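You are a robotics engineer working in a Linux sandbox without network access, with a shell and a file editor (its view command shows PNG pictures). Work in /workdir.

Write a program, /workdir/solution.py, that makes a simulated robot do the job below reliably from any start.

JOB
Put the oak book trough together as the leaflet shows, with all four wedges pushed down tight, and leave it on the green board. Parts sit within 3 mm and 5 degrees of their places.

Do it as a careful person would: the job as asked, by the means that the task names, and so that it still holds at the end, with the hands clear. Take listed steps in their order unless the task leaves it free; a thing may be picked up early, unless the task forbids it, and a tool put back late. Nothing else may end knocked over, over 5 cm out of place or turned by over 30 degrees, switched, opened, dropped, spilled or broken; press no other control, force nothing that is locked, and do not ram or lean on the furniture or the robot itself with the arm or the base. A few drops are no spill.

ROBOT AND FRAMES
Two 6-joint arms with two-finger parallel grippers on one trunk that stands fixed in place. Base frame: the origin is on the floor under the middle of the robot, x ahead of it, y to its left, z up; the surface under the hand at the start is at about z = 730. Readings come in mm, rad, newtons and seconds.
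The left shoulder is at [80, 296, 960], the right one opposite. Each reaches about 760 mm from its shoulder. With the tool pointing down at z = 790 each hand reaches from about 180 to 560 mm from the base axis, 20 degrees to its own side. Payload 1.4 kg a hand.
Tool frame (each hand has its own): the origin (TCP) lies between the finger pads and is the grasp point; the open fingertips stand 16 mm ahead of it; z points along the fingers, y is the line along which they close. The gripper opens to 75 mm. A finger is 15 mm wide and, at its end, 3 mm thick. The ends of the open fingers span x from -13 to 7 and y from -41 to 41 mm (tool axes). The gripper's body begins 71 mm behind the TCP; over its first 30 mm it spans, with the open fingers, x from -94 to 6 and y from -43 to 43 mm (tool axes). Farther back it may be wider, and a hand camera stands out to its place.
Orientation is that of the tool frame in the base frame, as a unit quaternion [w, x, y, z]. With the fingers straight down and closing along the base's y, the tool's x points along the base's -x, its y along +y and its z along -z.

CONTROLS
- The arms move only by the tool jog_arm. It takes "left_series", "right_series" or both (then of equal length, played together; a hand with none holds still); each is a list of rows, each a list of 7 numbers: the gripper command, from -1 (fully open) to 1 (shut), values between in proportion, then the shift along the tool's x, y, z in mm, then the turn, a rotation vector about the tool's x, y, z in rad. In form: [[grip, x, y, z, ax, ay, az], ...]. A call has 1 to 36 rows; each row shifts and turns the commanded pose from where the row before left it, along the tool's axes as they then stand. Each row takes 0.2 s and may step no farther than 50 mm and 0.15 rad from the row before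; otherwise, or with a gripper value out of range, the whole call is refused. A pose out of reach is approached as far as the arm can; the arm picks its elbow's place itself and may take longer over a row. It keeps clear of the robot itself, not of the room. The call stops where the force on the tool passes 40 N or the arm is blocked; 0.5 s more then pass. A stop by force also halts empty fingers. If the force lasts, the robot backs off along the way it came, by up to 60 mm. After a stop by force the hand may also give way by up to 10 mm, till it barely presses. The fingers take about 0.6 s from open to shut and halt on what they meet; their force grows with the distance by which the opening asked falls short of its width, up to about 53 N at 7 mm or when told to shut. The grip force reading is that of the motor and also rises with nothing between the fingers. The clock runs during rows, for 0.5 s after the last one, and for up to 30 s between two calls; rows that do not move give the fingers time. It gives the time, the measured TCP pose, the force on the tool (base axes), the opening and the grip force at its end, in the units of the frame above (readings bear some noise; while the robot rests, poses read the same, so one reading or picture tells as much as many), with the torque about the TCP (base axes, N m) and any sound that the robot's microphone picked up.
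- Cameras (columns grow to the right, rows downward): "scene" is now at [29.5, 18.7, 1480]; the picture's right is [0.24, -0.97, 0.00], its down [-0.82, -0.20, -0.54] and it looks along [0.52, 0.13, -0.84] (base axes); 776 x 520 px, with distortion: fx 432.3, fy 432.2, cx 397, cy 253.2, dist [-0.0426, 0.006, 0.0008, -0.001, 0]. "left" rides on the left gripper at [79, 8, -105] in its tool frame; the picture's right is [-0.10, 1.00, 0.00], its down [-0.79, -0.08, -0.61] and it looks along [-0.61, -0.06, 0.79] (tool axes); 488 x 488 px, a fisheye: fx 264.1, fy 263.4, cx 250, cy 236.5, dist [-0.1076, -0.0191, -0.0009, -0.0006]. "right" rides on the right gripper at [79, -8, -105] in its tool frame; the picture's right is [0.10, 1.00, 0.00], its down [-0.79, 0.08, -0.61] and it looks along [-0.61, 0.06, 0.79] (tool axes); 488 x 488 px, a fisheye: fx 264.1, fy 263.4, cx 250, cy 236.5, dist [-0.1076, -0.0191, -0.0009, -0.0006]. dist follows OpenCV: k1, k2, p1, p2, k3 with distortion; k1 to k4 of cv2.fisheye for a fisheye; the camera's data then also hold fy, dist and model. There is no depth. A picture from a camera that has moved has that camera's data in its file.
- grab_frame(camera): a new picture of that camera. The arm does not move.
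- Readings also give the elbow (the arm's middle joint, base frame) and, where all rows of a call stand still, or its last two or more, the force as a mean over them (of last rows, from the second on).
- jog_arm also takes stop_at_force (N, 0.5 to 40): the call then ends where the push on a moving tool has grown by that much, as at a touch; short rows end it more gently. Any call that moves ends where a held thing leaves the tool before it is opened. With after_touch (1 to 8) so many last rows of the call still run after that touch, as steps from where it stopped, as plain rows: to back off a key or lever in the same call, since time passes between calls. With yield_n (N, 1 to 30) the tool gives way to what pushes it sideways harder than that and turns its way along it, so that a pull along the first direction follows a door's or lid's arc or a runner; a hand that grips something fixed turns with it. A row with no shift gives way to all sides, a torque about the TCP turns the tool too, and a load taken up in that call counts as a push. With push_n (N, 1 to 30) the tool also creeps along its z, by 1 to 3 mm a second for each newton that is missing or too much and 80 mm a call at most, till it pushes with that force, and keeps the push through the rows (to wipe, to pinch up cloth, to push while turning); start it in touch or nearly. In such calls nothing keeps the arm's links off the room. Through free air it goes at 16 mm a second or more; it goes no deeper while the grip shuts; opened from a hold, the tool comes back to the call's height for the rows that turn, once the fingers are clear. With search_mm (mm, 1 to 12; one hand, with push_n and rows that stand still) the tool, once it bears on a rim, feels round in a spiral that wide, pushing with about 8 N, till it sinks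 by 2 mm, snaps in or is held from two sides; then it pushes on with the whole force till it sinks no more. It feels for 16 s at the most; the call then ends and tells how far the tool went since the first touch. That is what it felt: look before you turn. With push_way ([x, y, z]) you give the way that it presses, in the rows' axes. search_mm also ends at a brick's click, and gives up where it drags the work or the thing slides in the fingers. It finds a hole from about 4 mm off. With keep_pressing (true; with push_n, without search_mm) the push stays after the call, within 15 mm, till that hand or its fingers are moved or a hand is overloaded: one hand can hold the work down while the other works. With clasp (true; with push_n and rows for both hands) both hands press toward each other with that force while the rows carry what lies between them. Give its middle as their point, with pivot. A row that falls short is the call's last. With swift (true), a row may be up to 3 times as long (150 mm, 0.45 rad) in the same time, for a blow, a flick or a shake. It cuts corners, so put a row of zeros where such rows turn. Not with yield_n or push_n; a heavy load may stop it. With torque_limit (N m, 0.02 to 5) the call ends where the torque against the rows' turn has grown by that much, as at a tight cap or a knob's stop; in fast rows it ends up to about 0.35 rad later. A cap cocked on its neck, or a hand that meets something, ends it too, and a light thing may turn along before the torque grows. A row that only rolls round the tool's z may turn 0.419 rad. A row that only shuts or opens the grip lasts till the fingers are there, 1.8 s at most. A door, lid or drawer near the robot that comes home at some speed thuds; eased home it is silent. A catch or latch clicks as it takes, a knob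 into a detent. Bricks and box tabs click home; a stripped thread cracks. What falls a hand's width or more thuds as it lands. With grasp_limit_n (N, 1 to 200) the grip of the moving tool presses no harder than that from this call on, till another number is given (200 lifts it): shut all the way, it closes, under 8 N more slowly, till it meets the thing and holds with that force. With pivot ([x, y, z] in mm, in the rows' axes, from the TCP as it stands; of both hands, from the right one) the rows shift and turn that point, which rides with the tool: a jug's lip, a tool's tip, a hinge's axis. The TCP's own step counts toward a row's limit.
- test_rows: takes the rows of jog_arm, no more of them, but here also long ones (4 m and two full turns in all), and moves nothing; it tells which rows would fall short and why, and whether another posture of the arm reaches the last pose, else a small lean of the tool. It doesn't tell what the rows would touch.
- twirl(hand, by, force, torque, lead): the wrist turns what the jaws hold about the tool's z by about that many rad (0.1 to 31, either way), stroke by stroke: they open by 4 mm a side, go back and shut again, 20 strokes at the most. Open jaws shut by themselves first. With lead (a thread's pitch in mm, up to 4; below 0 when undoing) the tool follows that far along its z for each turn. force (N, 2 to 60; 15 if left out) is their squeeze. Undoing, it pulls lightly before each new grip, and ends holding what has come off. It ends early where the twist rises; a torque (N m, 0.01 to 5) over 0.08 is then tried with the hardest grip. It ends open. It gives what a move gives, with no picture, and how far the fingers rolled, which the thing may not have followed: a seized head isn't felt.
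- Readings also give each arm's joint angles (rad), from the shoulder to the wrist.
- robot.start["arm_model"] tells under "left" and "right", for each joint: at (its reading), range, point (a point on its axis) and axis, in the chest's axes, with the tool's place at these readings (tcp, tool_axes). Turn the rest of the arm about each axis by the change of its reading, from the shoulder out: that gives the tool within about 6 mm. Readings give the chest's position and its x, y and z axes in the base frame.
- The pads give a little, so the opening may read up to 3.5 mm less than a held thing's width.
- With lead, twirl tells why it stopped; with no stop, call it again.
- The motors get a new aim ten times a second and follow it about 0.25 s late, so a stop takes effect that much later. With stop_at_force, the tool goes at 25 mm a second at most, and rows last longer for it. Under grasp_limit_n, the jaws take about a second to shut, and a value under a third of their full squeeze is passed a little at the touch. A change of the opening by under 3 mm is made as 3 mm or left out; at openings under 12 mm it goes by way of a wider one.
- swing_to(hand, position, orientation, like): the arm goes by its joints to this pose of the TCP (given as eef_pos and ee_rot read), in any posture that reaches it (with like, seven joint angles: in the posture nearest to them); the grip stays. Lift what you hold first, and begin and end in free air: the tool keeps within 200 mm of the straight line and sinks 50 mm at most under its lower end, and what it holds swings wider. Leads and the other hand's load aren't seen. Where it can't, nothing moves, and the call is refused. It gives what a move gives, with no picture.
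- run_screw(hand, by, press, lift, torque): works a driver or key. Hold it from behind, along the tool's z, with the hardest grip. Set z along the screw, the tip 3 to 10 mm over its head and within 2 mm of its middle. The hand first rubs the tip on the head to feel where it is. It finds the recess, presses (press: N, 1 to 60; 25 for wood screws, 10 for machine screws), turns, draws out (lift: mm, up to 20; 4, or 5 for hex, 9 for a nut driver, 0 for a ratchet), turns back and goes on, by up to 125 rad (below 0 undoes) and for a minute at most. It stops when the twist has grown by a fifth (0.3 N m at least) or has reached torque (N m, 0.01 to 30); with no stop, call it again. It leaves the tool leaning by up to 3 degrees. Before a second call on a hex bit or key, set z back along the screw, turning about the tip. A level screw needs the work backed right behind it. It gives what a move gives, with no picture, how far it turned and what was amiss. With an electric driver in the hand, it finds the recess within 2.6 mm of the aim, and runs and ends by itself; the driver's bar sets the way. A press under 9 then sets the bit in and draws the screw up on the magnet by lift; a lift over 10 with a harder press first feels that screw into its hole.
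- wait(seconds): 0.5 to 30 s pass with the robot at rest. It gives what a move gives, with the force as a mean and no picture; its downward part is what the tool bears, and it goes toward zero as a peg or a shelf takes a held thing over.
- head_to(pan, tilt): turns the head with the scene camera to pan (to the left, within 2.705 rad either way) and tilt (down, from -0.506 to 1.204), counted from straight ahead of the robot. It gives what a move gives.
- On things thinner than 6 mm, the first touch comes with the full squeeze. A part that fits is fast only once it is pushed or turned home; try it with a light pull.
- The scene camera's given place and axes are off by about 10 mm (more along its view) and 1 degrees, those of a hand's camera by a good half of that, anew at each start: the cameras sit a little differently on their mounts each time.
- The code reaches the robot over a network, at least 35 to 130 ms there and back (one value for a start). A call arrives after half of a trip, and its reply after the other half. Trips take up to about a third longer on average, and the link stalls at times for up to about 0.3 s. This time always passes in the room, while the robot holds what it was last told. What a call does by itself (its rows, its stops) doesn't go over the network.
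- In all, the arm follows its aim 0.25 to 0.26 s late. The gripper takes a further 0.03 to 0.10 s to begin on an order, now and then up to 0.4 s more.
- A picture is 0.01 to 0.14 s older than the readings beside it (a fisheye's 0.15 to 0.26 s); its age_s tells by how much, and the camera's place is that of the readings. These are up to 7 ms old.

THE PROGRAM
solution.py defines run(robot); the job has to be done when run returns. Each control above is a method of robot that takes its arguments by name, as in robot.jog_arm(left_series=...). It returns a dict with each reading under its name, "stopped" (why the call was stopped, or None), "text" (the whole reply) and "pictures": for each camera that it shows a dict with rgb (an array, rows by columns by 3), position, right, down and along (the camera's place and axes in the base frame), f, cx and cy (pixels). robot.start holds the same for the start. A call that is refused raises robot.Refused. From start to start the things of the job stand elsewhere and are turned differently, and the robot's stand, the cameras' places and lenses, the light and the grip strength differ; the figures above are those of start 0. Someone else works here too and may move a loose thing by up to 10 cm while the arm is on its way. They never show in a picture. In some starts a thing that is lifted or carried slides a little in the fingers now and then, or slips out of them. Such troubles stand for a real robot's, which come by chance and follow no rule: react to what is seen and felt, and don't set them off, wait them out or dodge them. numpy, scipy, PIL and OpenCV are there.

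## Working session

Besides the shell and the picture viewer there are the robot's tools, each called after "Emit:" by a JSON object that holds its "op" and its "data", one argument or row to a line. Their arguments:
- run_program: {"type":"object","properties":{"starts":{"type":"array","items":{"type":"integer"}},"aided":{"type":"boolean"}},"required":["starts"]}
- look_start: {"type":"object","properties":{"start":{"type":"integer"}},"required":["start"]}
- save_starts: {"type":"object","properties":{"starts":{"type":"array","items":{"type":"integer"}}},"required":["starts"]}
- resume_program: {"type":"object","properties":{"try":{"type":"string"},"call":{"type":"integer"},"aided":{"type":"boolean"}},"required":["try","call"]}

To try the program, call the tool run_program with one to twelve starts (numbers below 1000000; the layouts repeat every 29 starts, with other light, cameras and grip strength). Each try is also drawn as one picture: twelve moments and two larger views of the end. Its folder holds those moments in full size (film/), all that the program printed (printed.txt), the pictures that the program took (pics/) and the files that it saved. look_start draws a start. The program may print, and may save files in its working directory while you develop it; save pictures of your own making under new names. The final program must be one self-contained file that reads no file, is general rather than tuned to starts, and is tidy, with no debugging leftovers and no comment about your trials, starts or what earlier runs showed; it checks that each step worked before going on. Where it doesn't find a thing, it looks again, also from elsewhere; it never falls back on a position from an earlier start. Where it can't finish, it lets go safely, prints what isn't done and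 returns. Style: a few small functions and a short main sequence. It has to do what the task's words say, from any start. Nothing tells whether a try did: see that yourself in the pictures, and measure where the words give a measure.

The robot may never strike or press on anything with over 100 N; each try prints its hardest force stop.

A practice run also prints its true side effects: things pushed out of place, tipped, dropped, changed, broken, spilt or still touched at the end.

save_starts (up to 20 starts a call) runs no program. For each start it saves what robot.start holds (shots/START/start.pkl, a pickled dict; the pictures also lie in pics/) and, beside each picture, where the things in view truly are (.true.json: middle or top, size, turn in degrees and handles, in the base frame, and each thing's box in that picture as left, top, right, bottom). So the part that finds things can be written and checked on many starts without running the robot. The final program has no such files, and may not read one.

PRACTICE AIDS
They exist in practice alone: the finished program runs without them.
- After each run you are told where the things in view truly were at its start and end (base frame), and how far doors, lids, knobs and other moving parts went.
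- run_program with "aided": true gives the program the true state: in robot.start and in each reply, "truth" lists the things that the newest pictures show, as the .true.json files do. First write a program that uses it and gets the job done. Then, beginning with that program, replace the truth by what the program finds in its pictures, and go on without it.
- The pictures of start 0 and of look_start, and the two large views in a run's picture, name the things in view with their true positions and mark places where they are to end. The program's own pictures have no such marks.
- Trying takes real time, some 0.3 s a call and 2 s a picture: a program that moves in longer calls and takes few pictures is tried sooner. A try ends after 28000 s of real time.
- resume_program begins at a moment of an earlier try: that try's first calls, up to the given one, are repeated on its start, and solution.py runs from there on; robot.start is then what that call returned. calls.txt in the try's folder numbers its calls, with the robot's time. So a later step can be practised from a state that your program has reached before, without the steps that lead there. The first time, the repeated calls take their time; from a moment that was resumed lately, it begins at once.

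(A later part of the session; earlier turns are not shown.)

```bash
cd /workdir; cat src/i_join.py src/j_wedge.py src/z_main.py
```

```text
# ---------------------------------------------------------------- tenons into mortises

ENTRY = TIP - SHOULDER


def seat_of(kind):
    """Where a bar or the right end sits, in the axes of the left end."""
    if kind == "end":
        return shift(y=-2 * (SHOULDER + END_HALF))
    return shift(MORTISE[kind][0], -SHOULDER - END_HALF, MORTISE[kind][1])


def feed(bench, hand, target, nose, axis, within, eyes):
    """Leads the nose of the hand's load into its hole. `target(depth)` is the load's pose that many mm in, along its axis."""
    part = hand.load

    def aim(depth, tries, aside=0):
        goal = carry_to(hand, target(depth) @ shift(x=aside))
        hand.settle(goal, 0.8 * within[0], apply(part.T, nose), part.T[:3, :3] @ axis, 50 if part.name == "end" else 22, tries)

    def miss_at(depth):
        bench.look(*eyes)
        check_hold(hand)
        miss = misfit(part, target(depth), nose)
        if norm(miss[:3]) > 30:
            raise Trouble(f"the hole for the {part.name} is not where it was")
        return miss
    for _ in range(3):
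        for _ in range(5):
            miss = miss_at(-3)
            if (np.abs(miss) < within).all():
                break
            if norm(miss[:3]) > 8:
                hand.glide(carry_to(hand, target(-7)), 4)
            aim(-3, 6)
        lead = hand.lead.copy()
        aim(-0.5, 3)
        for aside in (0, 0, 1, -1):
            aim(3, 2, aside)
            aim(7, 2, aside)
            hand.lead = lead.copy()
            if miss_at(0)[:3] @ axis > 3:
                return
        hand.glide(carry_to(hand, target(-7)), 3)
    raise Trouble(f"the {part.name} does not enter")


def bring_together(bench, part):
    """With the part in the right hand and the left end in the left, takes both to where they can be joined and wedged."""
    (left, right), end = bench.hands, bench.ends[0]
    work = [p for p in bench.parts if p in end.family()]

    def lying(T):
        return T @ spin(X, -1) if part.name == "end" else resting(bench, end, T)

    def approach(T):
        way = [(0, 0), (0, 16 + ENTRY), (0, 40 + ENTRY)] + [(50, 40 + ENTRY), (100, 40 + ENTRY)] * (part.name == "rail")
        return [carry_to(right, lying(T) @ seat_of(part.name) @ shift(-x, -y)) for x, y in way]

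    def ratings(T):
        yield 1 if on_board(bench, apply(T @ seat_of(part.name), part.shape.corners)) else -1
        if part.name == "end":
            for kind in MORTISE:
                yield from ease(bench, right, wedge_poses(T @ seat_of(kind), kind, -1), 22, work + [part])
        else:
            yield from (max(r, 0.6) for r in ease(bench, left, wedge_poses(T @ spin(X, 6) @ seat_of(part.name), part.name, 1), 22, work + [part]))
        yield from ease(bench, right, approach(T), skip=work)
        yield from ease(bench, left, [carry_to(left, lying(T))], skip=[part])
    site, rating = choose(spots(bench, end, (0, -10, 10, -20)), ratings)
    if rating < 0:
        raise Trouble(f"there is no room to put the {part.name} on")
    make_way(bench, right, carry_to(left, lying(site)))
    stand(bench, left, lying(site))
    travel(bench, right, approach(flat(end.T))[1])


def join(bench, part):
    """Puts the shelf, the rail or the right end onto what the left hand holds by the left end."""
    (left, right), end = bench.hands, bench.ends[0]
    host = bench.shelf if part.name == "end" else end
    seat = seat_of(part.name) if host is end else inv(seat_of("shelf")) @ seat_of("end")
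    nose = (0, TIP, 0) if host is end else (12, END_HALF, 72)

    def target(depth):
        return host.T @ seat @ shift(y=depth - ENTRY)
    fetch(bench, right, part)
    if part not in bench.joints and right.standing:
        lift(bench, right, 8 if part.name == "end" else 25)
    fetch(bench, left, end)
    if part not in bench.joints:
        bring_together(bench, part)
        bench.look(left, right)
        right.glide(carry_to(right, target(-10)))
        feed(bench, right, target, nose, Y, (0.9, 2.5, 0.9, 2, 1.3, 2), bench.hands)
        right.glide(carry_to(right, target(30)), 5)
        bench.joints[part] = host, seat
    for beyond in (None, 3, 7, 10, 10):
        if beyond:
            right.glide(carry_to(right, target(ENTRY + beyond)), 5)
        bench.look(left, right)
        if bench.short_of_home(part)[1] > -0.8:
            break
    if part.name == "end":
        right.glide(shift(z=BOARD_Z - part.at[2]) @ right.T, 3)
    release(bench, right)
    if part.name == "end":
        release(bench, left)


# ---------------------------------------------------------------- wedges

TIGHT = 45.0
LOW_GRASP = shift(0, -7, 42.5) @ tool(-90, -45)
HEAD_GRASP = {1: shift(0, 8, 65) @ tool(-90, 55), -1: shift(0, -8, 61) @ tool(90, 55)}


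def slot_of(kind, side):
    """Where a tight wedge sits, in the bar's axes."""
    return shift(0, side * 135.35, TENON[kind][1]) @ spin(X, -3.2 * side) @ shift(z=-TIGHT)


def entering(kind, side, depth, short=0.0):
    """A wedge whose tip is so far down its slot, leaning away from the end, in the bar's axes."""
    return shift(0, side * (135.35 + short / 2), TENON[kind][1]) @ spin(X, -9 * side) @ shift(z=-depth)


def fingertips_on(side, pitch):
    """The tool's pose, in the wedge's axes, with the shut fingertips on its head."""
    return shift(0, side * 2, WEDGE_LENGTH) @ spin(X, -11 * side) @ tool(0, pitch) @ shift(z=-16)


def wedge_poses(T, kind, side):
    """The tool poses that it takes to wedge a bar that lies at pose T."""
    grasp = HEAD_GRASP[side]
    return [T @ entering(kind, side, -20) @ shift(y=25 * side) @ grasp, T @ entering(kind, side, 17) @ grasp @ shift(z=-45),
            T @ entering(kind, side, 17) @ grasp, T @ slot_of(kind, side) @ fingertips_on(side, 35)]


def wedge_in(bench, host, side):
    return next((w for w, (h, seat) in bench.joints.items() if w.name == "wedge" and h is host and seat[1, 3] * side > 0), None)


def move_block(bench, T):
    fetch(bench, bench.right, bench.block)
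    put_down(bench, bench.right, T)


def draw_wedge(bench, grasps_to_come):
    """The right hand draws the nearest wedge from the block; it first turns the block its way where it has to."""
    right, block = bench.right, bench.block
    wedges = [w for w in bench.wedges if bench.joints.get(w, [None])[0] is block]

    def ratings(T):
        for wedge, grasp in zip(wedges, grasps_to_come):
            P = T @ inv(block.T) @ wedge.T @ grasp
            yield from ease(bench, right, [P, P @ shift(z=-65), shift(z=40) @ P], 22, block.family())
    if min(ratings(block.T)) < 0.5:
        fetch(bench, right, block)
        place, _ = choose(spots(bench, block, (-8, -16, -24, -35, 0)),
                          lambda T: itertools.chain(ratings(T), ease(bench, right, [carry_to(right, T)], 68)))
        move_block(bench, place)
    take(bench, right, wedges[0], grasps_to_come[0])
    del bench.joints[wedges[0]]
    bench.relink()
    lift(bench, right, 40)


def lay_by(bench, bar):
    """The left hand lays the work down where it can get at the bar's left slot."""
    left, end = bench.left, bench.ends[0]

    def ratings(T):
        return ease(bench, left, wedge_poses(T @ inv(end.T) @ bar.T, bar.name, 1), 22, end.family())
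    if left.load is end or min(ratings(end.T)) < 0.2:
        fetch(bench, left, end)
        place, _ = choose(spots(bench, end, (0, 10, 20)), lambda T: itertools.chain(
            (1.5 * r for r in ratings(resting(bench, end, T))), ease(bench, left, [carry_to(left, resting(bench, end, T))])))
        put_down(bench, left, place)


def hand_over(bench, giver, taker, grasp):
    wedge = giver.load
    places = [bench.board.T @ shift(x, y, z) @ spin(Z, yaw) for z in (70, 110, 160) for yaw in (0, 20, -20)
              for x in (-40, 0, -80, 40, -130) for y in (-100, -60, -140, -20, -180, 20, 60, -220)]
    place, _ = choose(places, lambda T: itertools.chain(
        ease(bench, giver, [carry_to(giver, T), carry_to(giver, T) @ shift(z=-45)]),
        ease(bench, taker, [T @ grasp, T @ grasp @ shift(z=-65)], 22, [wedge])))
    travel(bench, giver, carry_to(giver, place))
    bench.look(giver)
    check_hold(giver)
    take(bench, taker, wedge, grasp)
    taker.standing = False
    release(bench, giver)


def set_wedge(bench, hand, bar):
    """Starts the wedge that the hand holds into the bar's slot on its side, and lets it slide down."""
    wedge, side = hand.load, hand.sign

    def target(depth):
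        return bar.T @ entering(bar.name, side, depth, -bench.short_of_home(bar if side > 0 else bench.ends[1])[1])
    travel(bench, hand, carry_to(hand, target(-20) @ shift(y=25 * side)))
    bench.look(hand)
    hand.glide(carry_to(hand, target(-10) @ shift(y=4 * side)), 6)
    feed(bench, hand, target, (0, 0, 0), -Z, (0.6, 1.2, 2, 3, 2.5, 2.5), [hand])
    hand.glide(carry_to(hand, target(17)), 3)
    bench.joints[wedge] = bar, slot_of(bar.name, side)
    wedge.place(bar.T @ slot_of(bar.name, side) @ shift(z=4))
    release(bench, hand)


def push_wedge(bench, hand, wedge):
    """Pushes a wedge down with the shut fingertips."""
    hand.set_opening(0)
    grasp, _ = choose([fingertips_on(hand.sign, pitch) for pitch in (20, 35, 50)],
                      lambda g: (hand.joints(wedge.T @ g @ shift(z=-back))[1] / 0.25 for back in (0, 35)))
    travel(bench, hand, wedge.T @ grasp @ shift(z=-35))
    bench.look(hand)
    for newtons in (10, 25):
        hand.glide(wedge.T @ grasp @ shift(z=-9), 5)
        bench.look(hand)
        hand.settle(wedge.T @ grasp @ shift(z=-3), 1.5)
        hand.press(-wedge.T[:3, 2], newtons)
        bench.look(hand)
        log('   pressed', newtons, 'tip', show(inv(wedge.T) @ hand.T @ shift(z=16))[:3], bench.short_of_home(wedge))
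        hand.glide(hand.T @ shift(z=-25), 6)
        bench.look(hand)
        log('   after', newtons, bench.short_of_home(wedge), bench.short_of_home(bench.shelf))
    bench.pressed.append(wedge)
    hand.glide(shift(z=25) @ hand.T)


def fasten(bench, hand, bar):
    """Wedges the bar on the hand's side."""
    left, right = bench.hands
    if not wedge_in(bench, bar, hand.sign):
        if not any(h.load in bench.wedges for h in bench.hands):
            draw_wedge(bench, [LOW_GRASP if side > 0 else HEAD_GRASP[side] for side in (1, -1)
                               for host in (bench.shelf, bench.rail) if not wedge_in(bench, host, side)])
        if hand.load not in bench.wedges:
            lay_by(bench, bar)
            hand_over(bench, right, left, HEAD_GRASP[1])
        set_wedge(bench, hand, bar)
    push_wedge(bench, hand, wedge_in(bench, bar, hand.sign))


# ---------------------------------------------------------------- the job


def open_steps(bench):
    """What is still to do, in the leaflet's order: words, function and arguments."""
    bars = bench.shelf, bench.rail
    for part, hand, wedged in ((bench.shelf, bench.left, bars[:1]), (bench.rail, bench.left, bars[1:]), (bench.ends[1], bench.right, bars)):
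        if part not in bench.joints or bench.short_of_home(part)[1] < -3.5:
            yield f"putting the {part.name} on", join, part
        for bar in wedged:
            if wedge_in(bench, bar, hand.sign) not in bench.pressed:
                yield f"wedging the {bar.name} on the {hand.side}", fasten, hand, bar
    if norm(bench.block.at - bench.block_home[:3, 3]) > 25 or abs(heading(inv(bench.block_home) @ bench.block.T)) > 18:
        yield "putting the wedge block back", move_block, bench.block_home


def get_clear(bench, hand):
    """Takes a hand away from the work. It keeps only what it holds in free air."""
    if hand.load and hand.opening < WIDTH[hand.load.name] - 4.5:
        hand.load = None
        bench.relink()
    if hand.load and (hand.standing or hand.load in bench.joints):
        release(bench, hand)
    elif not hand.load and hand.at[2] < 930:
        hand.set_opening(hand.opening + 14)
        hand.glide(hand.T @ shift(z=-40))
    park(bench, hand)


def recover(bench):
    """Clears the view and finds again what is not where it was thought to be."""
    for hand in (bench.right, bench.left):
        get_clear(bench, hand)
    view = bench.view(bench.head)
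    bench.relink()
    loose = [p for p in bench.parts if p.lineage()[-1] in bench.parts]
    fit([view], loose, {p: p.freedom(2) for p in loose}, bench.blockers() + [p for p in bench.parts if p not in loose], FINE[2:])
    log('  scene', [(p.name, round(p.found, 2), p.in_view) for p in loose])
    for part in loose:
        if not part.parent and part.found < 0.7 and not search(bench, view, part, LIES[part.name]):
            raise Trouble(f"the {part.name} was not found again")
    log('  scene', [(p.name, round(p.found, 2), show(p.T)) for p in loose])


def run(robot):
    bench = Bench(robot)
    try:
        survey(bench)
        troubles = 0
        for _ in range(20):
            steps = list(open_steps(bench))
            if not steps or troubles > 3:
                break
            _, step, *arguments = steps[0]
            try:
                step(bench, *arguments)
                checkpoint(bench, str(len(steps)))
            except Trouble as trouble:
                print(trouble)
                log('TROUBLE', trouble)
                troubles += 1
                recover(bench)
        for hand in bench.hands:
            park(bench, hand)
        print("left:", [s[0] for s in steps], [bench.short_of_home(p)[1:3] for p in bench.joints])
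    except (Trouble, robot.Refused) as trouble:
        print("Stopped:", trouble)
        log('STOPPED', trouble)
```

```bash
cd /workdir; cat dev/hooks.py dev/build.py dev/dry.py dev/dryall.sh dev/lib.py dev/res.py dev/jl.py dev/feeds.py
```

```text
# ======== DEV HOOKS
import sys, pickle, time as _time, base64 as _b64
_count=[0]
_look=Bench.look; _view=Bench.view; _views=[]
def _v(self,camera):
    r=self.robot.grab_frame(camera=camera.name); v=View(r["pictures"][camera.name],camera); _views.append(v)
    tr=r.get('truth') or []
    for t in (tr['things'] if isinstance(tr,dict) else tr):
        k=t['name']; c=np.array(t.get('centre',t.get('top')),float); old=_TR.setdefault(k,[])
        if not any(norm(c-o)<0.6 for o in old[-12:]):
            old.append(c); print(_count[0],_now(self),k,c,t.get('size'),t.get('yaw'),file=_TL,flush=True)
    if camera.name=='scene': pickle.dump((encode(self,([],{})),[('scene',{**v.lens,'rgb':cv2.imencode('.png',v.lens['rgb'])[1]})]),open('s%03d.pkl'%_count[0],'wb'))
    return v
_TR={}; _TL=open('truth.txt','w')
Bench.view=_v
_LOG=open('log.txt','w')
def log(*a): print(*a,file=_LOG,flush=True)
def _dump(self,tag=''):
    for v in _views:
        im=overlay(v,[self.board]+self.parts,self.blockers(),2)
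        if v.fisheye: im=im[::-1,::-1]
        cv2.imwrite('v%03d_%s.jpg'%(_count[0],v.camera.name),im[:,:,::-1],[1,85])
    _views.clear(); _count[0]+=1
def _now(b): return max(h.reply['time_s'] for h in b.hands)
def _l(self,*hands,**k):
    b={h:h.T for h in self.hands}; state=encode(self,(hands,k)); t=_time.process_time(); s=_look(self,*hands,**k)
    pickle.dump((state,[(v.camera.name,{**v.lens,'rgb':cv2.imencode('.png',v.lens['rgb'])[1]}) for v in _views]),open('k%03d.pkl'%_count[0],'wb'))
    log('  look',_count[0],'t=%.0f'%_now(self),'(%.1fs)'%(_time.process_time()-t),'%.2f'%s,*[h.side[0]+str((gap(b[h],h.T)*[1,1,1,57,57,57]).round(1)) for h in hands],' '.join('%s%.2f/%d'%(p.name[0],p.found,p.in_view) for p in self.parts if p.in_view>10))
    _dump(self); return s
Bench.look=_l
def checkpoint(bench,name):
    bench.robot.wait(seconds=0.51)
    pickle.dump(encode(bench),open('cp_%s.pkl'%name,'wb'))
    log('checkpoint',name,'t=',_now(bench))
def restore(robot,blob):
    return decode(pickle.loads(_b64.b64decode(blob)),robot)[0]
_upd=Hand.update; _JL=open('joints.txt','w')
def _u(self,reply):
    _upd(self,reply); s=self.side
    print(s,reply['time_s'],*joints_for(s,self.aim)[0].round(5),*self.q.round(5),*reply[s+'_ft_force'],*reply[s+'_torque'],self.opening,reply[s+'_finger_force'],file=_JL,flush=True)
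    if 'text' in reply and any(w in reply['text'] for w in ('sound','click','thud','heard')): log('  SOUND',reply['time_s'],[l for l in reply['text'].split('\n') if any(w in l for w in ('sound','click','thud','heard'))])
Hand.update=_u
def _wrap(name):
    f=globals()[name]
    def g(*a,**k):
        log(name,*[x.name if isinstance(x,Thing) else x for x in a if isinstance(x,(Thing,int,float,str))]); return f(*a,**k)
    globals()[name]=g
for _n in ('take','lift','release','put_down','join','hand_over','lay_by','set_wedge','recover','park','fasten','draw_wedge','push_wedge','move_block','bring_together','feed'):
    if _n in globals(): _wrap(_n)
_choose=choose
def choose(o,r):
    t=_time.process_time(); x=_choose(o,r)
    if sys._getframe(2).f_code.co_name=='ratings' or (sys._getframe(1).f_code.co_name=='travel' and x[1]>0.9): return x
    log('  choose',sys._getframe(1).f_code.co_name,show(x[0]) if isinstance(x[0],np.ndarray) and x[0].shape==(4,4) else '','%.2f (%.1fs)'%(x[1],_time.process_time()-t)); return x
_misfit=misfit
def misfit(*a):
    m=_misfit(*a)
    if sys._getframe(1).f_code.co_name=='miss_at' or sys._getframe(2).f_code.co_name in('join',): log('    misfit',m)
    return m
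import sys,glob,base64
# build.py [test.py [checkpoint.pkl]] ; no args: the clean final program
src=''.join(open(f).read() for f in sorted(glob.glob('/workdir/src/[a-z]_*.py')))
if len(sys.argv)>1:
    src+='\n'+open('/workdir/dev/dbg.py').read()+open('/workdir/dev/hooks.py').read()
    if len(sys.argv)>2: src+='\nBLOB=%r\n'%base64.b64encode(open(sys.argv[2],'rb').read())
    src+=open(sys.argv[1]).read()
open('/workdir/solution.py','w').write(src); compile(src,'solution.py','exec')
# ideal-robot dry run: checks the planning for reach and collisions
exec(open('/workdir/dev/lib.py').read())
exec(compile(open('/workdir/src/z_main.py').read(),'z_main','exec'))
B=pickle.load(open('/workdir/dev/boards.pkl','rb'))
V=len(sys.argv)==2
def log(*a):
    if a[0] in('TROUBLE','STOPPED'): S['w'].append(str(a))
def checkpoint(*a): pass
_print=print
def print(*a,**k):
    if a[0]!='left:': _print(*a,**k)
class Dry:
    Refused=KeyError
    def __init__(s,k): s.start=pickle.load(open('/workdir/shots/%d/start.pkl'%k,'rb'))
S={}
def setq(h,q):
    h.q=np.array(q); h.place(h.pose_at(h.q))
    for s,f in h.fingers.items(): f.place(h.T@shift(y=s*h.opening/2))
def ctx():
    f=sys._getframe(2); n=[]
    while f:
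        if f.f_code.co_name not in('glide','follow','<module>','run','<lambda>','settle','dry'): n.append(f.f_code.co_name)
        f=f.f_back
    return '/'.join(n[::-1])
def follow(h,path):
    b=S['b']; c=ctx(); S['t']+=0.2*len(path)+0.9
    m=min(joints_for(h.side,links(h.side,q)[-1])[1] for q in path); m=min(m,min(min((q-LOW).min(),(HIGH-q).min()) for q in path))
    skip=[]
    contact=not c.endswith('travel')
    if contact and h.load: skip=list(h.load.family())
    o=b.other(h)
    g=min(clearance(b,h,h.pose_at(q),skip=skip,alone=contact and 'hand_over' in c) for q in path) if b.parts else 99
    if V: print('  %-50s %s n=%d reach %.2f gap %.1f'%(c,h.side[0],len(path),m,g),show(h.pose_at(path[-1]))[:3].round())
    if m<0.055: S['w'].append('%s %s reach %.2f'%(c,h.side[0],m))
    if g<(2.5 if contact else 4) and not (c.endswith('release') and len(path)==1) and not c.endswith('draw_wedge/take'): S['w'].append('%s %s gap %.1f'%(c,h.side[0],g))
    setq(h,path[-1])
Hand.follow=follow
def settle(h,T,*a,**k): S['t']+=2; follow(h,[h.joints(T)[0]])
Hand.settle=settle
def setop(h,mm):
    f=sys._getframe(1); S['t']+=1.2
    h.opening=max(mm,WIDTH[f.f_locals['part'].name]-1) if f.f_code.co_name=='take' else mm; setq(h,h.q)
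Hand.set_opening=setop
def press(h,*a): S['t']+=4
Hand.press=press
def look(b,*hands):
    b.relink(); S['t']+=0.7; S['p']+=len(hands)
    for p in b.parts:
        p.found=1
        if p in b.joints and p.name=='wedge' and b.joints[p][0] is not b.block: p.place(b.joints[p][0].T@b.joints[p][1])
    if S['b'].ends[1] in b.joints and not b.left.load and not b.right.load:
        e=b.ends[0]; mo=flat(e.T)@inv(e.T); root=e.lineage()[-1]; root.place(mo@root.T); b.ends[1].place(e.T@seat_of('end'))
    return 1
Bench.look=look
_sh=Bench.short_of_home
def survey(b):
    S['b']=b; T=B[S['k']]; b.board.place(T)
    for n,P in (('shelf',shift(35,0,9)),('rail',shift(-105,0,22)),('end',shift(30,245)),('end',shift(30,-245)),('block',shift(0,-335))): b.parts.append(Thing(n,T@P,SHAPES[n]))
    b.shelf,b.rail,*b.ends,b.block=b.parts
    b.wedges=[Thing('wedge',b.block.T@shift(x,0,5),SHAPES['wedge']) for x in POCKETS]
    b.joints={w:(b.block,shift(x,0,5)) for w,x in zip(b.wedges,POCKETS)}; b.parts+=b.wedges; b.relink(); b.block_home=T@shift(0,-335)
    for h in b.hands: setq(h,h.joints(shift(290,440*h.sign,1000)@tool(-45*h.sign,25))[0])
    if 'tweak' in S: S['tweak'](b)
_choose=choose
def choose(o,r):
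    x=_choose(o,r); c=sys._getframe(1).f_code.co_name
    if sys._getframe(2).f_code.co_name=='ratings': return x
    if V: print('   choose',c,'%.2f'%x[1],show(inv(S['b'].board.T)@x[0]).round() if c not in('best_grasp','push_wedge','travel','make_way') else '')
    if x[1]<0.5: S['w'].append('choose %s %.2f'%(c,x[1]))
    return x
def dry(k):
    S.update(k=k,t=0,p=0,w=[]); t=time.time()
    try: run(Dry(k))
    except Trouble as e:
        import traceback; S['w'].append('TROUBLE %s in %s'%(e,[f.name for f in traceback.extract_tb(e.__traceback__)][2:]))
    print(k,B[k][:2,3].round(),'t=%d pics=%d cpu=%d'%(S['t'],S['p'],time.time()-t),'; '.join(dict.fromkeys(S['w'])),flush=True)
if __name__=='__main__':
    for k in (map(int,sys.argv[1:]) if sys.argv[1:] else range(29)): dry(k)
cd /workdir
python3 dev/dry.py 0 1 2 3 4 5 6 7 8 9 10 11 12 13 14 > /tmp/d1.txt 2>&1 &  python3 dev/dry.py 15 16 17 18 19 20 21 22 23 24 25 26 27 28 > /tmp/d2.txt 2>&1; wait; cat /tmp/d1.txt /tmp/d2.txt
import glob, pickle, sys, json, time
sys.path.insert(0,'/workdir/dev')
from mont import mont
for _f in sorted(glob.glob('/workdir/src/[a-y]_*.py'))+['/workdir/dev/dbg.py','/workdir/dev/calib.py']:
    exec(compile(open(_f).read(),_f,'exec'))
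def truth_things(tr):
    out=[]
    for t in tr:
        k={'green board':'board','trough shelf':'shelf','trough rail':'rail','trough end':'end','dark wedge':'wedge','wedge block':'block'}.get(t['name'])
        if k:
            c=np.array(t.get('centre',t.get('top')),float); c[2]={'board':740,'shelf':749,'rail':762,'end':740,'wedge':745,'block':740}[k]
            out.append(Thing(k,pose(c,[0,0,np.radians(t['yaw']+90)]),SHAPES[k]))
    return out
class FakeRobot:
    def __init__(s,pics): s.pics={n:{**p,'rgb':cv2.imdecode(p['rgb'],1)} for n,p in pics}
    def grab_frame(s,camera): return {'pictures':s.pics}
def load_look(path):
    state,pics=pickle.load(open(path,'rb')); r=FakeRobot(pics)
    b,(hands,k)=decode(state,r); return b,hands,k
def draw(b,hands,out='/tmp/a.png',scale=2,crop=None):
    ims=[overlay(b.view(getattr(h,'camera',h)),[b.board]+b.parts,b.blockers(),scale)[::-1,::-1] for h in hands]
    if crop: ims=[im[crop[1]*scale:crop[3]*scale,crop[0]*scale:crop[2]*scale] for im in ims]
    mont([np.ascontiguousarray(i) for i in ims],out,2)
import sys,pickle,subprocess
# res.py RUN LOOKNO|cpname test.py : builds a solution that resumes; prints the call number
run,what,test=sys.argv[1:4]; import glob,re
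d=glob.glob('/workdir/runs/%03d_*'%int(run))[0]
log=open(d+'/log.txt').read()
if what.isdigit():
    state=pickle.load(open(d+'/k%03d.pkl'%int(what),'rb'))[0]
else: state=pickle.load(open(d+'/cp_%s.pkl'%what,'rb'))
pickle.dump(state,open('/tmp/state.pkl','wb'))
t=max(o['reply']['time_s'] for n,o in state[0] if n=='Hand')
calls=[l.split() for l in open(d+'/calls.txt')]
c=[x for x in calls if abs(float(x[1])-t)<0.051 and x[3]!='grab_frame']
subprocess.run(['python3','/workdir/dev/build.py',test,'/tmp/state.pkl'])
print(d.split('/')[-1],'call',c)
import sys,numpy as np
np.set_printoptions(precision=1,suppress=True,linewidth=200,floatmode='fixed')
d,side,t0,t1=sys.argv[1],sys.argv[2],float(sys.argv[3]),float(sys.argv[4]); prev=None
for l in open(d+'/joints.txt'):
    r=l.split()
    if r[0]!=side: continue
    v=np.array(r[1:],float)
    if t0<=v[0]<=t1 and prev is not None:
        f=lambda a:' '.join('%6.1f'%x for x in a)
        print('%6.1f'%v[0],'moved',f((v[7:13]-prev[7:13])*1e3),'| e',f((v[1:7]-v[7:13])*1e3),'| F',f(v[13:16]),'| %.1f'%v[19])
    prev=v
print('q',prev[7:13].round(2).tolist())
import sys,re,glob
# compact view of the misfits in every feed
for d in sorted(glob.glob('/workdir/runs/%03d_*'%int(sys.argv[1]))):
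    step='';cur=None;look=0;n=0
    for l in list(open(d+'/log.txt'))+['end']:
        w=l.split()
        if w[0]=='look': look=w[1]; continue
        if w[0] in('join','set_wedge'): step=' '.join(w)
        if w[0]=='misfit' and cur is not None:
            v=[float(x) for x in re.findall(r'-?\d+\.?\d*',l)]
            cur.append('%s(%.1f %.1f %.1f|%.0f %.0f %.0f)'%(look,*v)); continue
        if cur is not None and w[0]!='SOUND':
            n+=1
            if len(sys.argv)<3 or sys.argv[2] in step: print(d.split('_')[-1],step,len(cur),' '.join(cur[:int(sys.argv[3]) if len(sys.argv)>3 else 9]))
            cur=None
        if w[0]=='feed': cur=[]
```

View /workdir/start0/pics/000_scene.png

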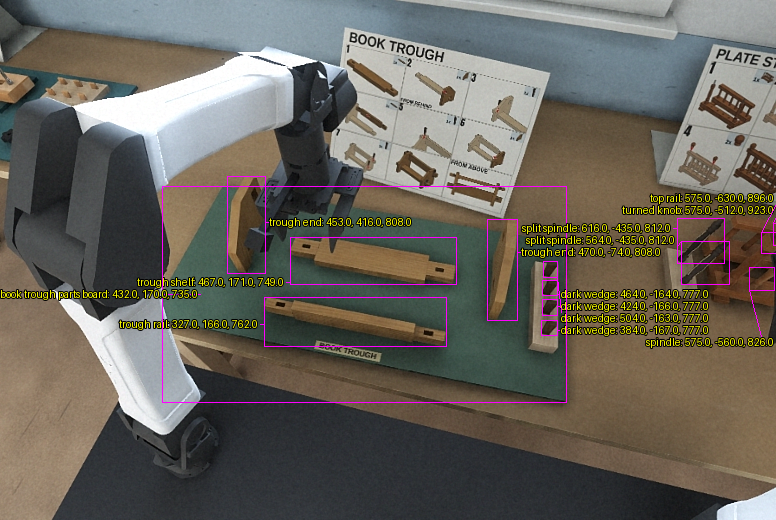

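```bash
cd /workdir; cat dev/dbg.py dev/mont.py; ls runs/027_start4 | grep -v '^[kv]' | head -40; ls runs/027_start4/film; for k in 0 1 2 3 4 6 8 14 18 20 23 25; do echo "== $k"; grep -E "TROUBLE|STOPPED|checkpoint" runs/027_start$k/log.txt | cut -c1-100 | tr '\n' ';'; echo; done
```

```text
def overlay(view, things, blockers=(), scale=2, crop=None):
    im=cv2.resize(view.lens['rgb'],None,fx=scale,fy=scale,interpolation=cv2.INTER_CUBIC)
    solid=[(t.T,t.shape) for t in [*things,*blockers]]
    for t in things:
        idx,outl=visible_edges(view,t,solid)
        if not len(idx): continue
        pts,miss,rate,w=match_edges(view,t,idx,outl,2)
        px=(view.project(pts)[0]+.5)*scale-.5
        for p,m,ww,o in zip(px,miss,w,outl):
            col=(255,0,0) if ww<.05 or abs(m)>1.3 else ((0,255,255) if o else (0,0,255))
            cv2.circle(im,(int(round(p[0]*16)),int(round(p[1]*16))),12 if scale<3 else 16,col,-1,cv2.LINE_AA,4)
    if crop is not None: im=im[crop[1]*scale:crop[3]*scale,crop[0]*scale:crop[2]*scale]
    return im
def show(T): return np.r_[T[:3,3],np.degrees(rotvec(T))].round(2)
np.set_printoptions(precision=2, suppress=True, linewidth=170)
def encode(bench,extra=None):
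    objs=[bench]; shapes={**SHAPES,**FINGERS,'palm':PALM}
    def enc(x):
        if x is bench.robot: return ('@r',0)
        if isinstance(x,(Thing,Bench)):
            if not any(o is x for o in objs): objs.append(x)
            return ('@o',[i for i,o in enumerate(objs) if o is x][0])
        if isinstance(x,Shape): return ('@s',[k for k,v in shapes.items() if v is x][0])
        if isinstance(x,(list,tuple)): return type(x)(enc(y) for y in x)
        if isinstance(x,dict): return {enc(k):enc(v) for k,v in x.items() if not(isinstance(k,str) and k in('pictures','text','truth'))}
        if isinstance(x,np.ndarray): return x.copy()
        return x
    out=[]; ex=enc(extra)
    while len(out)<len(objs): o=objs[len(out)]; out.append((type(o).__name__,enc(o.__dict__)))
    return out,ex
def decode(state,robot):
    data,ex=state; objs=[object.__new__(globals()[n]) for n,_ in data]; shapes={**SHAPES,**FINGERS,'palm':PALM}
    def dec(x):
        if isinstance(x,tuple) and len(x)==2 and isinstance(x[0],str) and x[0] in('@o','@s','@r'): return objs[x[1]] if x[0]=='@o' else robot if x[0]=='@r' else shapes[x[1]]
        if isinstance(x,(list,tuple)): return type(x)(dec(y) for y in x)
        if isinstance(x,dict): return {dec(k):dec(v) for k,v in x.items()}
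        if isinstance(x,np.ndarray): return x.copy()
        return x
    for o,(_,d) in zip(objs,data): o.__dict__.update(dec(d))
    return objs[0],dec(ex)
import sys
from PIL import Image, ImageDraw
def mont(files,out,cols=3,scale=1.0,rot=False):
    ims=[Image.open(f).convert('RGB') if isinstance(f,str) else Image.fromarray(f) for f in files]
    if rot: ims=[i.rotate(180) for i in ims]
    ims=[i.resize((int(i.width*scale),int(i.height*scale)),Image.LANCZOS) for i in ims]
    w=max(i.width for i in ims);h=max(i.height for i in ims)
    W=Image.new('RGB',(w*min(cols,len(ims)),h*((len(ims)+cols-1)//cols)))
    for k,(i,f) in enumerate(zip(ims,files)):
        W.paste(i,((k%cols)*w,(k//cols)*h))
        ImageDraw.Draw(W).text(((k%cols)*w+3,(k//cols)*h+3),f.split('/')[-1] if isinstance(f,str) else str(k),fill=(255,255,0))
    W.save(out)
if __name__=='__main__':
    mont(sys.argv[4:],sys.argv[1],int(sys.argv[2]),float(sys.argv[3]))
calls.txt
cp_5.pkl
cp_6.pkl
cp_7.pkl
film
film.png
joints.txt
log.txt
pics
printed.txt
s000.pkl
s075.pkl
s136.pkl
solution.py
truth.txt
00_0s.png
01_45s.png
02_81s.png
03_108s.png
04_163s.png
05_231s.png
06_325s.png
07_447s.png
08_602s.png
09_710s.png
10_832s.png
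11_960s.png
== 0
checkpoint 7 t= 203.3;TROUBLE the right hand missed the wedge;TROUBLE the right hand has lost the wedge;TROUBLE the right hand has lost the wedge;TROUBLE the right hand has lost the wedge;
== 1
checkpoint 7 t= 99.9;checkpoint 6 t= 324.3;TROUBLE the rail does not enter;TROUBLE the rail does not enter;TROUBLE the rail does not enter;TROUBLE the rail does not enter;
== 2
checkpoint 7 t= 102.1;TROUBLE the right hand missed the wedge;STOPPED the rail was not found again;
== 3
checkpoint 7 t= 123.3;checkpoint 6 t= 367.6;TROUBLE the hole for the rail is not where it was;STOPPED the shelf was not found again;
== 4
checkpoint 7 t= 107.5;checkpoint 6 t= 280.9;checkpoint 6 t= 407.3;TROUBLE the wedge is not where it was;checkpoint 5 t= 577.5;checkpoint 5 t= 629.2;TROUBLE the hole for the end is not where it was;TROUBLE the right hand was stopped: stopped in row 3 (right hand): the force on the tool passed its ;STOPPED the right hand was stopped: stopped in row 1 (right hand): the force on the tool passed its ;
== 6
TROUBLE the shelf does not enter;TROUBLE the shelf does not enter;TROUBLE the shelf does not enter;TROUBLE the shelf does not enter;
== 8
checkpoint 7 t= 149.7;checkpoint 6 t= 366.9;checkpoint 6 t= 548.4;checkpoint 5 t= 704.6;TROUBLE the end does not enter;TROUBLE the end does not enter;TROUBLE the end does not enter;TROUBLE the end does not enter;
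== 14
checkpoint 7 t= 170.6;checkpoint 6 t= 358.2;TROUBLE the rail does not enter;TROUBLE the rail does not enter;TROUBLE the rail does not enter;TROUBLE the rail does not enter;
== 18
checkpoint 7 t= 116.2;TROUBLE the wedge is not where it was;checkpoint 7 t= 358.0;checkpoint 6 t= 443.4;checkpoint 5 t= 612.6;TROUBLE the end does not enter;TROUBLE the end does not enter;TROUBLE the end does not enter;
== 20
STOPPED a shelf was not found;
== 23
STOPPED a shelf was not found;
== 25
checkpoint 7 t= 102.6;TROUBLE the right hand missed the wedge;TROUBLE the right hand has lost the wedge;TROUBLE the right hand has lost the wedge;TROUBLE the right hand has lost the wedge;
```

View /workdir/runs/027_start4/film.png

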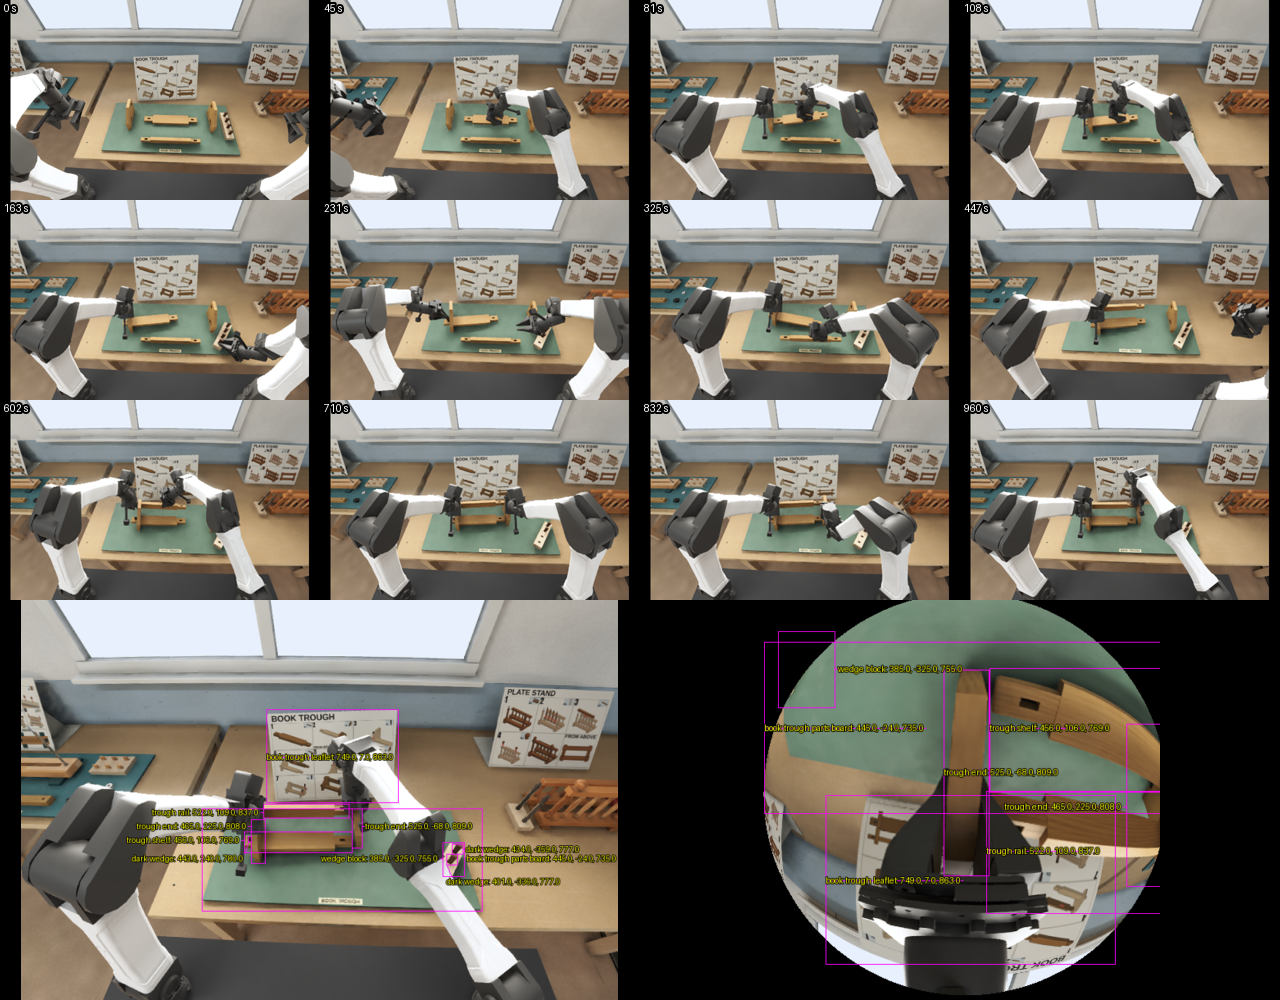

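```bash
cd /workdir; sed -n 1,140p runs/027_start4/log.txt | cut -c1-190
```

```text
park left hand
park right hand
join shelf
  choose best_grasp [   0.    -25.      9.   -110.4   110.4    29.58] 1.00 (0.0s)
  choose best_grasp [   0.    -25.      9.   -110.4   110.4    29.58] 1.00 (0.0s)
take right hand shelf
  look 0 t=39 (0.4s) 0.94 r[ 13.7 -11.9   3.6  -2.2  -0.7  -0.1] s0.93/262 r0.99/134 e0.91/113
  look 1 t=43 (0.3s) 0.97 r[ 2.1 -2.5 -0.2  0.1  0.3 -0.2] s0.98/260 r0.95/111 e0.96/96
  look 2 t=47 (0.2s) 0.97 r[ 0.2 -0.1 -0.1 -0.1 -0.   0.1] s1.00/243 r0.91/99 e0.94/86
lift right hand 25
  look 3 t=51 (0.2s) 0.98 r[-1.3 -1.2 -1.3 -0.   0.1 -0.2] s1.00/237 r0.94/118 e0.97/58
  choose best_grasp [-18.   0.  98.   0. 145.   0.] 1.00 (0.0s)
  choose best_grasp [-18.   0.  98.   0. 145.   0.] 1.00 (0.0s)
take left hand end
  look 4 t=58 (0.5s) 0.89 l[ -0.6 -10.7  -2.   -0.9  -1.4   0. ] s0.98/143 e0.74/193
  look 5 t=62 (0.2s) 0.96 l[-2.1 -1.6  1.8 -0.1  0.5  0. ] s0.99/135 e0.91/187
  look 6 t=65 (0.3s) 0.99 l[-0.2  0.9 -0.1  0.  -0.   0.2] s1.00/129 e0.99/200
bring_together shelf
  choose bring_together [459.81 212.56 740.     0.     0.     9.6 ] 1.00 (0.1s)
  choose make_way  1.00 (0.0s)
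lift left hand 8
  look 7 t=70 (0.2s) 0.96 l[-0.2 -1.2 -0.7  0.   0.1 -0.4] s0.98/129 e0.93/175
  look 8 t=72 (0.3s) 0.99 l[ 0.4  0.2  0.7  0.  -0.1 -0.1] s0.98/129 e1.00/160
  look 9 t=75 (0.2s) 0.97 l[-0.   0.4  0.4 -0.1 -0.   0.3] s0.93/129 e0.97/159
  look 10 t=77 (0.5s) 0.95 l[ 0.3 -0.7  0.2  0.1  0.   0. ] r[-0.2 -0.6  0.2  0.2 -0.2  0.1] s0.96/424 r0.86/128 e0.97/198
feed right hand
  look 11 t=79 (0.5s) 0.96 l[-0.4  0.4 -0.  -0.1 -0.  -0. ] r[ 0.1 -0.3 -0.  -0.  -0.1 -0.1] s0.96/428 r0.92/132 e0.99/201
    misfit [  3.24 -10.74   2.1   -0.26  -0.9   -0.23]
  look 12 t=85 (0.5s) 0.95 l[-0.5 -0.1  0.1 -0.  -0.  -0. ] r[-0.6 -0.5 -0.2  0.   0.1  0.1] s0.96/418 r0.92/132 e0.94/201
    misfit [-1.19 -0.28 -0.04 -0.35 -0.25 -0.04]
  look 13 t=87 (0.4s) 0.95 l[-0.1 -0.1  0.1 -0.   0.   0. ] r[-0.2 -0.  -0.   0.  -0.1  0. ] s0.96/418 r0.88/134 e0.94/199
    misfit [-0.07 -0.33 -0.34 -0.38  0.04 -0.64]
  look 14 t=95 (0.5s) 0.95 l[-0.2 -0.2  0.1  0.   0.   0.1] r[ 0.  -0.6  0.1  0.   0.1 -0.1] s0.96/417 r0.86/135 e0.98/202
    misfit [ 0.51  3.88 -0.61 -0.01 -0.47 -0.93]
  look 15 t=98 (0.5s) 0.96 l[ 0.4 -0.1 -0.1  0.  -0.   0. ] r[ 0.2 -0.6  0.   0.  -0.1 -0.1] s0.97/414 r0.90/143 e0.96/199
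    misfit [ -0.3  -26.56  -0.18  -0.23   0.19  -0.17]
  look 16 t=100 (0.4s) 0.97 l[ 0.6 -0.3  0.1  0.   0.1  0. ] r[-0.7 -0.5  0.3 -0.2  0.1  0.1] s0.99/425 r0.88/142 e0.98/211
    misfit [-0.22 -0.98 -0.51 -0.78 -0.03 -0.49]
  look 17 t=102 (0.5s) 0.98 l[ 0.   0.4 -0.2  0.  -0.  -0. ] r[-0.2 -0.  -0.3  0.  -0.1 -0.1] s0.99/420 r0.92/143 e0.99/212
    misfit [ 0.21  0.03 -0.43 -0.82  0.15 -0.45]
release right hand
  look 18 t=108 (0.3s) 0.97 r[-1.8  1.6  0.2 -0.  -0.1  0.2] s1.00/249 r0.95/143 e0.89/63
checkpoint 7 t= 107.5
fasten left hand shelf
draw_wedge
  choose best_grasp [-55.   0.  24.   0. 150.   0.] 1.00 (0.0s)
  choose best_grasp [-55.   0.  24.   0. 150.   0.] 1.00 (0.0s)
take right hand block
  look 19 t=120 (0.4s) 0.95 r[ 5.   3.3 -3.6  0.3 -0.3  0.1] s0.97/62 r0.95/57 e1.00/89 b1.00/114 w0.98/43 w0.90/20 w0.86/14
  look 20 t=124 (0.5s) 0.96 r[ 1.1 -1.8  0.2 -0.   0.2 -0.2] s0.83/48 r1.00/20 e1.00/61 b0.98/121 w0.98/57 w0.94/18 w1.00/14
  look 21 t=127 (0.4s) 0.93 r[ 0.3  0.8  0.2 -0.  -0.2  0.1] s0.67/46 e0.94/65 b1.00/126 w0.96/69
  choose draw_wedge [ 381.08 -326.91  740.      0.      0.    -35.4 ] 1.00 (1.3s)
move_block
put_down right hand
lift right hand 8
  look 22 t=132 (0.4s) 0.93 r[-0.6 -0.6 -0.5  0.   0.2 -0.1] s0.75/44 e0.98/91 b0.99/115 w0.97/67 w1.00/15 w0.33/12
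  look 23 t=136 (0.6s) 0.90 r[ 5.6  2.3 -0.8 -0.2  0.4 -0.3] r0.59/61 e0.96/47 b1.00/112 w0.97/68 w0.67/12
  look 24 t=140 (0.9s) 0.92 r[ 0.8  0.1  0.9  0.3 -0.   0.4] r0.59/58 e0.96/46 b0.98/113 w0.99/67 w0.77/13
release right hand
  look 25 t=145 (0.5s) 0.93 r[-0.8 -1.5 -1.3  0.3  0.  -0.1] s1.00/15 r0.70/90 e0.97/62 b0.98/121 w1.00/52 w0.95/21 w1.00/16
take right hand wedge
  look 26 t=154 (0.3s) 0.95 r[-1.1  5.6  1.2 -0.4  0.   0.5] s1.00/47 r1.00/97 e0.93/135 b0.99/136 w0.96/25 w0.96/26 w0.89/27 w0.81/27
  look 27 t=157 (0.3s) 0.95 r[-0.1 -0.9 -0.3  0.  -0.1 -0.2] s1.00/38 r0.96/100 e0.96/139 b0.99/149 w0.96/27 w0.97/31 w0.91/33 w1.00/32
  look 28 t=167 (0.2s) 0.95 r[-0.  -0.4 -0.1 -0.2 -0.  -0.1] s1.00/33 r0.95/105 e0.97/141 b0.99/165 w0.93/27 w0.97/33 w0.89/38 w0.97/37
lift right hand 40
  look 29 t=171 (0.3s) 0.94 r[-0.9  0.4  0.2  0.1 -0.2 -0. ] s0.97/61 r0.90/115 e0.94/166 b1.00/128 w0.85/27 w1.00/24 w1.00/27 w1.00/29
lay_by shelf
  choose lay_by [455.85 217.43 740.     0.     0.    10.99] 1.00 (0.0s)
put_down left hand
  look 30 t=174 (0.2s) 0.98 l[ 1.9 -0.6  3.3 -2.  -0.2 -0.4] s0.99/225 e0.98/168
  look 31 t=177 (0.2s) 0.99 l[-0.1  0.2 -0.  -0.2  0.1  0.1] s1.00/226 e0.98/169
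release left hand
  look 32 t=181 (0.2s) 0.96 l[ 0.6 -2.3  1.1 -0.1  0.2 -0. ] s1.00/233 e0.88/182
hand_over right hand left hand
  choose hand_over [ 362.46 -126.77  810.      0.      0.     -0.4 ] 1.00 (0.0s)
  look 33 t=185 (0.5s) 0.87 r[ 0.5 -0.5  1.6  0.   0.2  0.3] s0.94/159 r0.97/174 e0.98/53 e0.88/50 b0.47/15 w0.71/31 w0.00/12 w0.00/22
take left hand wedge
  look 34 t=194 (0.2s) 0.96 l[ 9.3  2.6 -2.8 -0.6 -1.6  0.4] r0.98/106 e0.96/160 b0.90/50 w0.98/62 w0.88/17
  look 35 t=197 (0.3s) 0.96 l[1.4 1.  0.2 0.1 0.2 0.1] r1.00/112 e0.95/176 b0.98/55 w0.90/79 w0.81/21
  look 36 t=203 (0.3s) 0.96 l[0.7 0.5 0.3 0.1 0.1 0. ] r0.98/117 e0.95/184 b0.95/58 w0.94/93 w0.86/21
release right hand
  look 37 t=209 (0.2s) 0.95 r[-1.2 -1.2 -2.6 -0.1  1.2  0.4] s0.91/89 r0.96/70 e0.97/62 w0.74/23
set_wedge left hand shelf
  look 38 t=216 (0.6s) 0.90 l[-1.5  0.8 -0.5  0.2 -0.4 -0.3] s1.00/54 r0.88/75 e0.85/46 e0.96/246 b0.92/24 w0.92/89
feed left hand
  look 39 t=219 (0.3s) 0.92 l[ 0.1 -0.3  0.  -0.1  0.   0. ] s1.00/67 r0.95/84 e0.89/37 e1.00/265 b0.91/23 w0.93/91 w1.00/11
    misfit [ 1.65  4.54  4.53  0.43 -0.43  0.07]
  look 40 t=220 (0.4s) 0.90 l[ 0.2  1.1  0.2  0.   0.2 -0. ] s1.00/69 r0.80/85 e0.89/27 e0.98/266 b0.91/22 w0.91/92
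    misfit [-0.41  1.18  0.71  0.3   0.01 -0.47]
  look 41 t=227 (0.4s) 0.89 l[ 0.3  1.  -0.3 -0.1 -0.   0. ] s0.90/67 r0.74/80 e1.00/18 e0.95/299 b0.92/13 w0.92/79 w1.00/12
    misfit [-0.5   1.75 -6.86 -0.02  0.88 -0.26]
release left hand
  look 42 t=234 (0.7s) 0.87 l[ 1.  -2.7 -0.8  0.2  0.1 -0.2] s0.71/49 r0.96/72 e0.86/36 e0.93/256 b0.91/23 w0.83/46 w1.00/11
push_wedge left hand wedge
  choose push_wedge [ -5.47   4.87  78.76  -2.71 159.33 -15.34] 1.00 (0.0s)
  look 43 t=242 (0.4s) 0.92 l[-3.  -2.7  1.8 -0.4 -0.2  0.6] s0.87/175 r1.00/43 e0.86/133 w0.92/39
  look 44 t=246 (0.7s) 0.94 l[-1.1 -0.8  0.4  0.1 -0.1  0.2] s0.98/168 r0.94/17 e1.00/19 e0.87/173 w0.95/38
  look 45 t=258 (0.5s) 0.94 l[-0.3  0.6 -0.4  0.   0.1  0.1] s0.98/169 r1.00/13 e1.00/23 e0.86/174 w0.86/49
   pressed 10 tip [ 1.86  1.91 72.1 ] [  1.41   0.75  20.32 -12.26   3.42  -3.54]
  look 46 t=261 (0.5s) 0.95 l[ 0.4 -1.3  0.4 -0.1 -0.  -0.2] s0.99/158 r0.97/31 e1.00/28 e0.87/166 w0.95/40
   after 10 [  0.7    0.59  17.44 -13.07   2.28  -3.32] [ 0.07 -1.47 -0.01  1.78 -0.03 -0.39]
  look 47 t=263 (0.3s) 0.95 l[-0.3  1.3  0.3 -0.   0.   0.3] s0.97/166 r1.00/26 e1.00/24 e0.89/159 w0.93/46
  look 48 t=276 (0.8s) 0.89 l[-4.6 22.   0.2 -0.1 -0.5  0.2] s0.99/167 e0.94/50 e0.92/182 w0.98/48
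   pressed 25 tip [-1.13  5.35 68.65] [  0.43   3.01  22.49 -14.91   1.47  -2.65]
  look 49 t=278 (0.7s) 0.88 l[ 1.8 -1.4 -0.2  0.5  0.2 -0.2] s0.98/157 e1.00/51 e0.90/192 w0.98/44
   after 25 [  0.72   2.21  21.09 -15.77   1.84  -0.86] [-0.05 -1.44  0.11  1.72  0.09 -1.89]
checkpoint 6 t= 280.9
join rail
  choose best_grasp [   0.    -25.      9.   -104.09  104.09   37.89] 1.00 (0.0s)
  choose best_grasp [   0.    -25.      9.   -104.09  104.09   37.89] 1.00 (0.0s)
take right hand rail
  look 50 t=293 (0.7s) 0.90 r[ 0.1 -4.3 -2.2  0.3 -0.   0.2] s0.80/119 r0.95/200 e0.87/63
  look 51 t=296 (0.7s) 0.91 r[-0.5  0.6  0.1 -0.1 -0.4 -0.1] s0.84/148 r0.98/179 e0.93/57
  look 52 t=300 (0.6s) 0.82 r[-0.1  0.4 -0.1 -0.1  0.2 -0.1] s0.63/143 r0.86/154 e1.00/61
lift right hand 25
  look 53 t=303 (0.2s) 0.91 r[ 0.  -0.9 -0.1  0.1 -0.1  0.1] s0.92/159 r0.90/147 e0.96/96
  choose best_grasp [-18.   0.  98.   0. 145.   0.] 0.00 (0.0s)
  choose best_grasp [-18.   0.  98.   0. 145.   0.] 0.00 (0.0s)
take left hand end
  look 54 t=308 (0.9s) 0.94 l[  0.2 -25.1   2.   -0.8  -1.    0. ] s1.00/232 e0.81/21 e0.87/167 w0.90/31
  look 55 t=312 (0.4s) 0.96 l[-2.   1.  -0.4 -0.1 -0.  -0.2] s0.98/208 e0.92/189 w0.94/48
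  look 56 t=322 (0.8s) 0.92 l[-1.9 -8.9 -0.1  2.3 -0.7  4.2] s0.98/216 e0.93/214 w1.00/41
  look 57 t=331 (0.9s) 0.88 l[ 1.2  5.   3.4 -1.7  0.3 -3.7] s0.81/205 e0.86/218 w0.97/40
  look 58 t=341 (0.9s) 0.89 l[-0.7  3.4 -0.9 -0.1 -0.6  0. ] s0.90/213 e0.80/210 w1.00/42
bring_together rail
  choose bring_together [444.54 172.67 740.     0.     0.     9.6 ] 0.99 (0.2s)
  choose make_way  1.00 (0.0s)
lift left hand 8
  look 59 t=356 (0.7s) 0.99 l[ 2.1 10.3 -8.3 -0.5 -1.7 -1.4] s1.00/225 e0.95/19 e0.98/159 w0.97/33
  look 60 t=360 (0.6s) 0.99 l[ 2.5 -1.4  6.2  0.4  1.2 -0.2] s0.98/219 r1.00/82 e0.99/173 w1.00/31
  look 61 t=364 (0.2s) 0.98 l[ 0.5  0.   0.9 -0.2 -0.3  0.3] s0.97/217 r1.00/85 e0.99/170 w0.97/31
  look 62 t=376 (1.4s) 0.93 l[-0.2 -2.4  0.9  0.1  0.1  0.2] r[-3.2 -0.3  0.3 -0.3  0.9 -0.4] s1.00/327 r0.79/330 e0.99/219 w0.94/32
feed right hand
  look 63 t=378 (0.9s) 0.96 l[-0.8  2.1 -1.3 -0.1 -0.4  0. ] r[-0.6  1.4 -0.7  0.3  0.3  0. ] s1.00/356 r0.93/315 e0.98/193 w0.85/27
    misfit [ 5.42 -7.08  0.81  0.24 -0.03 -0.05]
  look 64 t=387 (0.5s) 0.94 l[ 0.4 -0.7  0.8 -0.1  0.2 -0.2] r[-0.3 -1.4  1.5 -0.2 -0.3 -0. ] s0.98/346 r0.85/314 e0.99/206 w0.86/29
    misfit [ 0.03 -1.08 -0.66 -0.09 -0.77  1.07]
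  look 65 t=392 (0.4s) 0.96 l[ 0.5  1.  -0.8 -0.  -0.1  0.1] r[ 1.4  1.6 -1.6  0.2  0.3  0.1] s1.00/313 r0.93/307 e0.97/204 w0.86/29
    misfit [ 1.16  5.67  0.14 -0.52  0.85 -0.05]
  look 66 t=395 (0.5s) 0.97 l[-0.4 -0.8  0.6 -0.   0.1 -0.1] r[-1.  -1.7  0.5 -0.1 -0.2 -0.2] s0.99/304 r0.95/294 e0.98/207 w0.93/28
```

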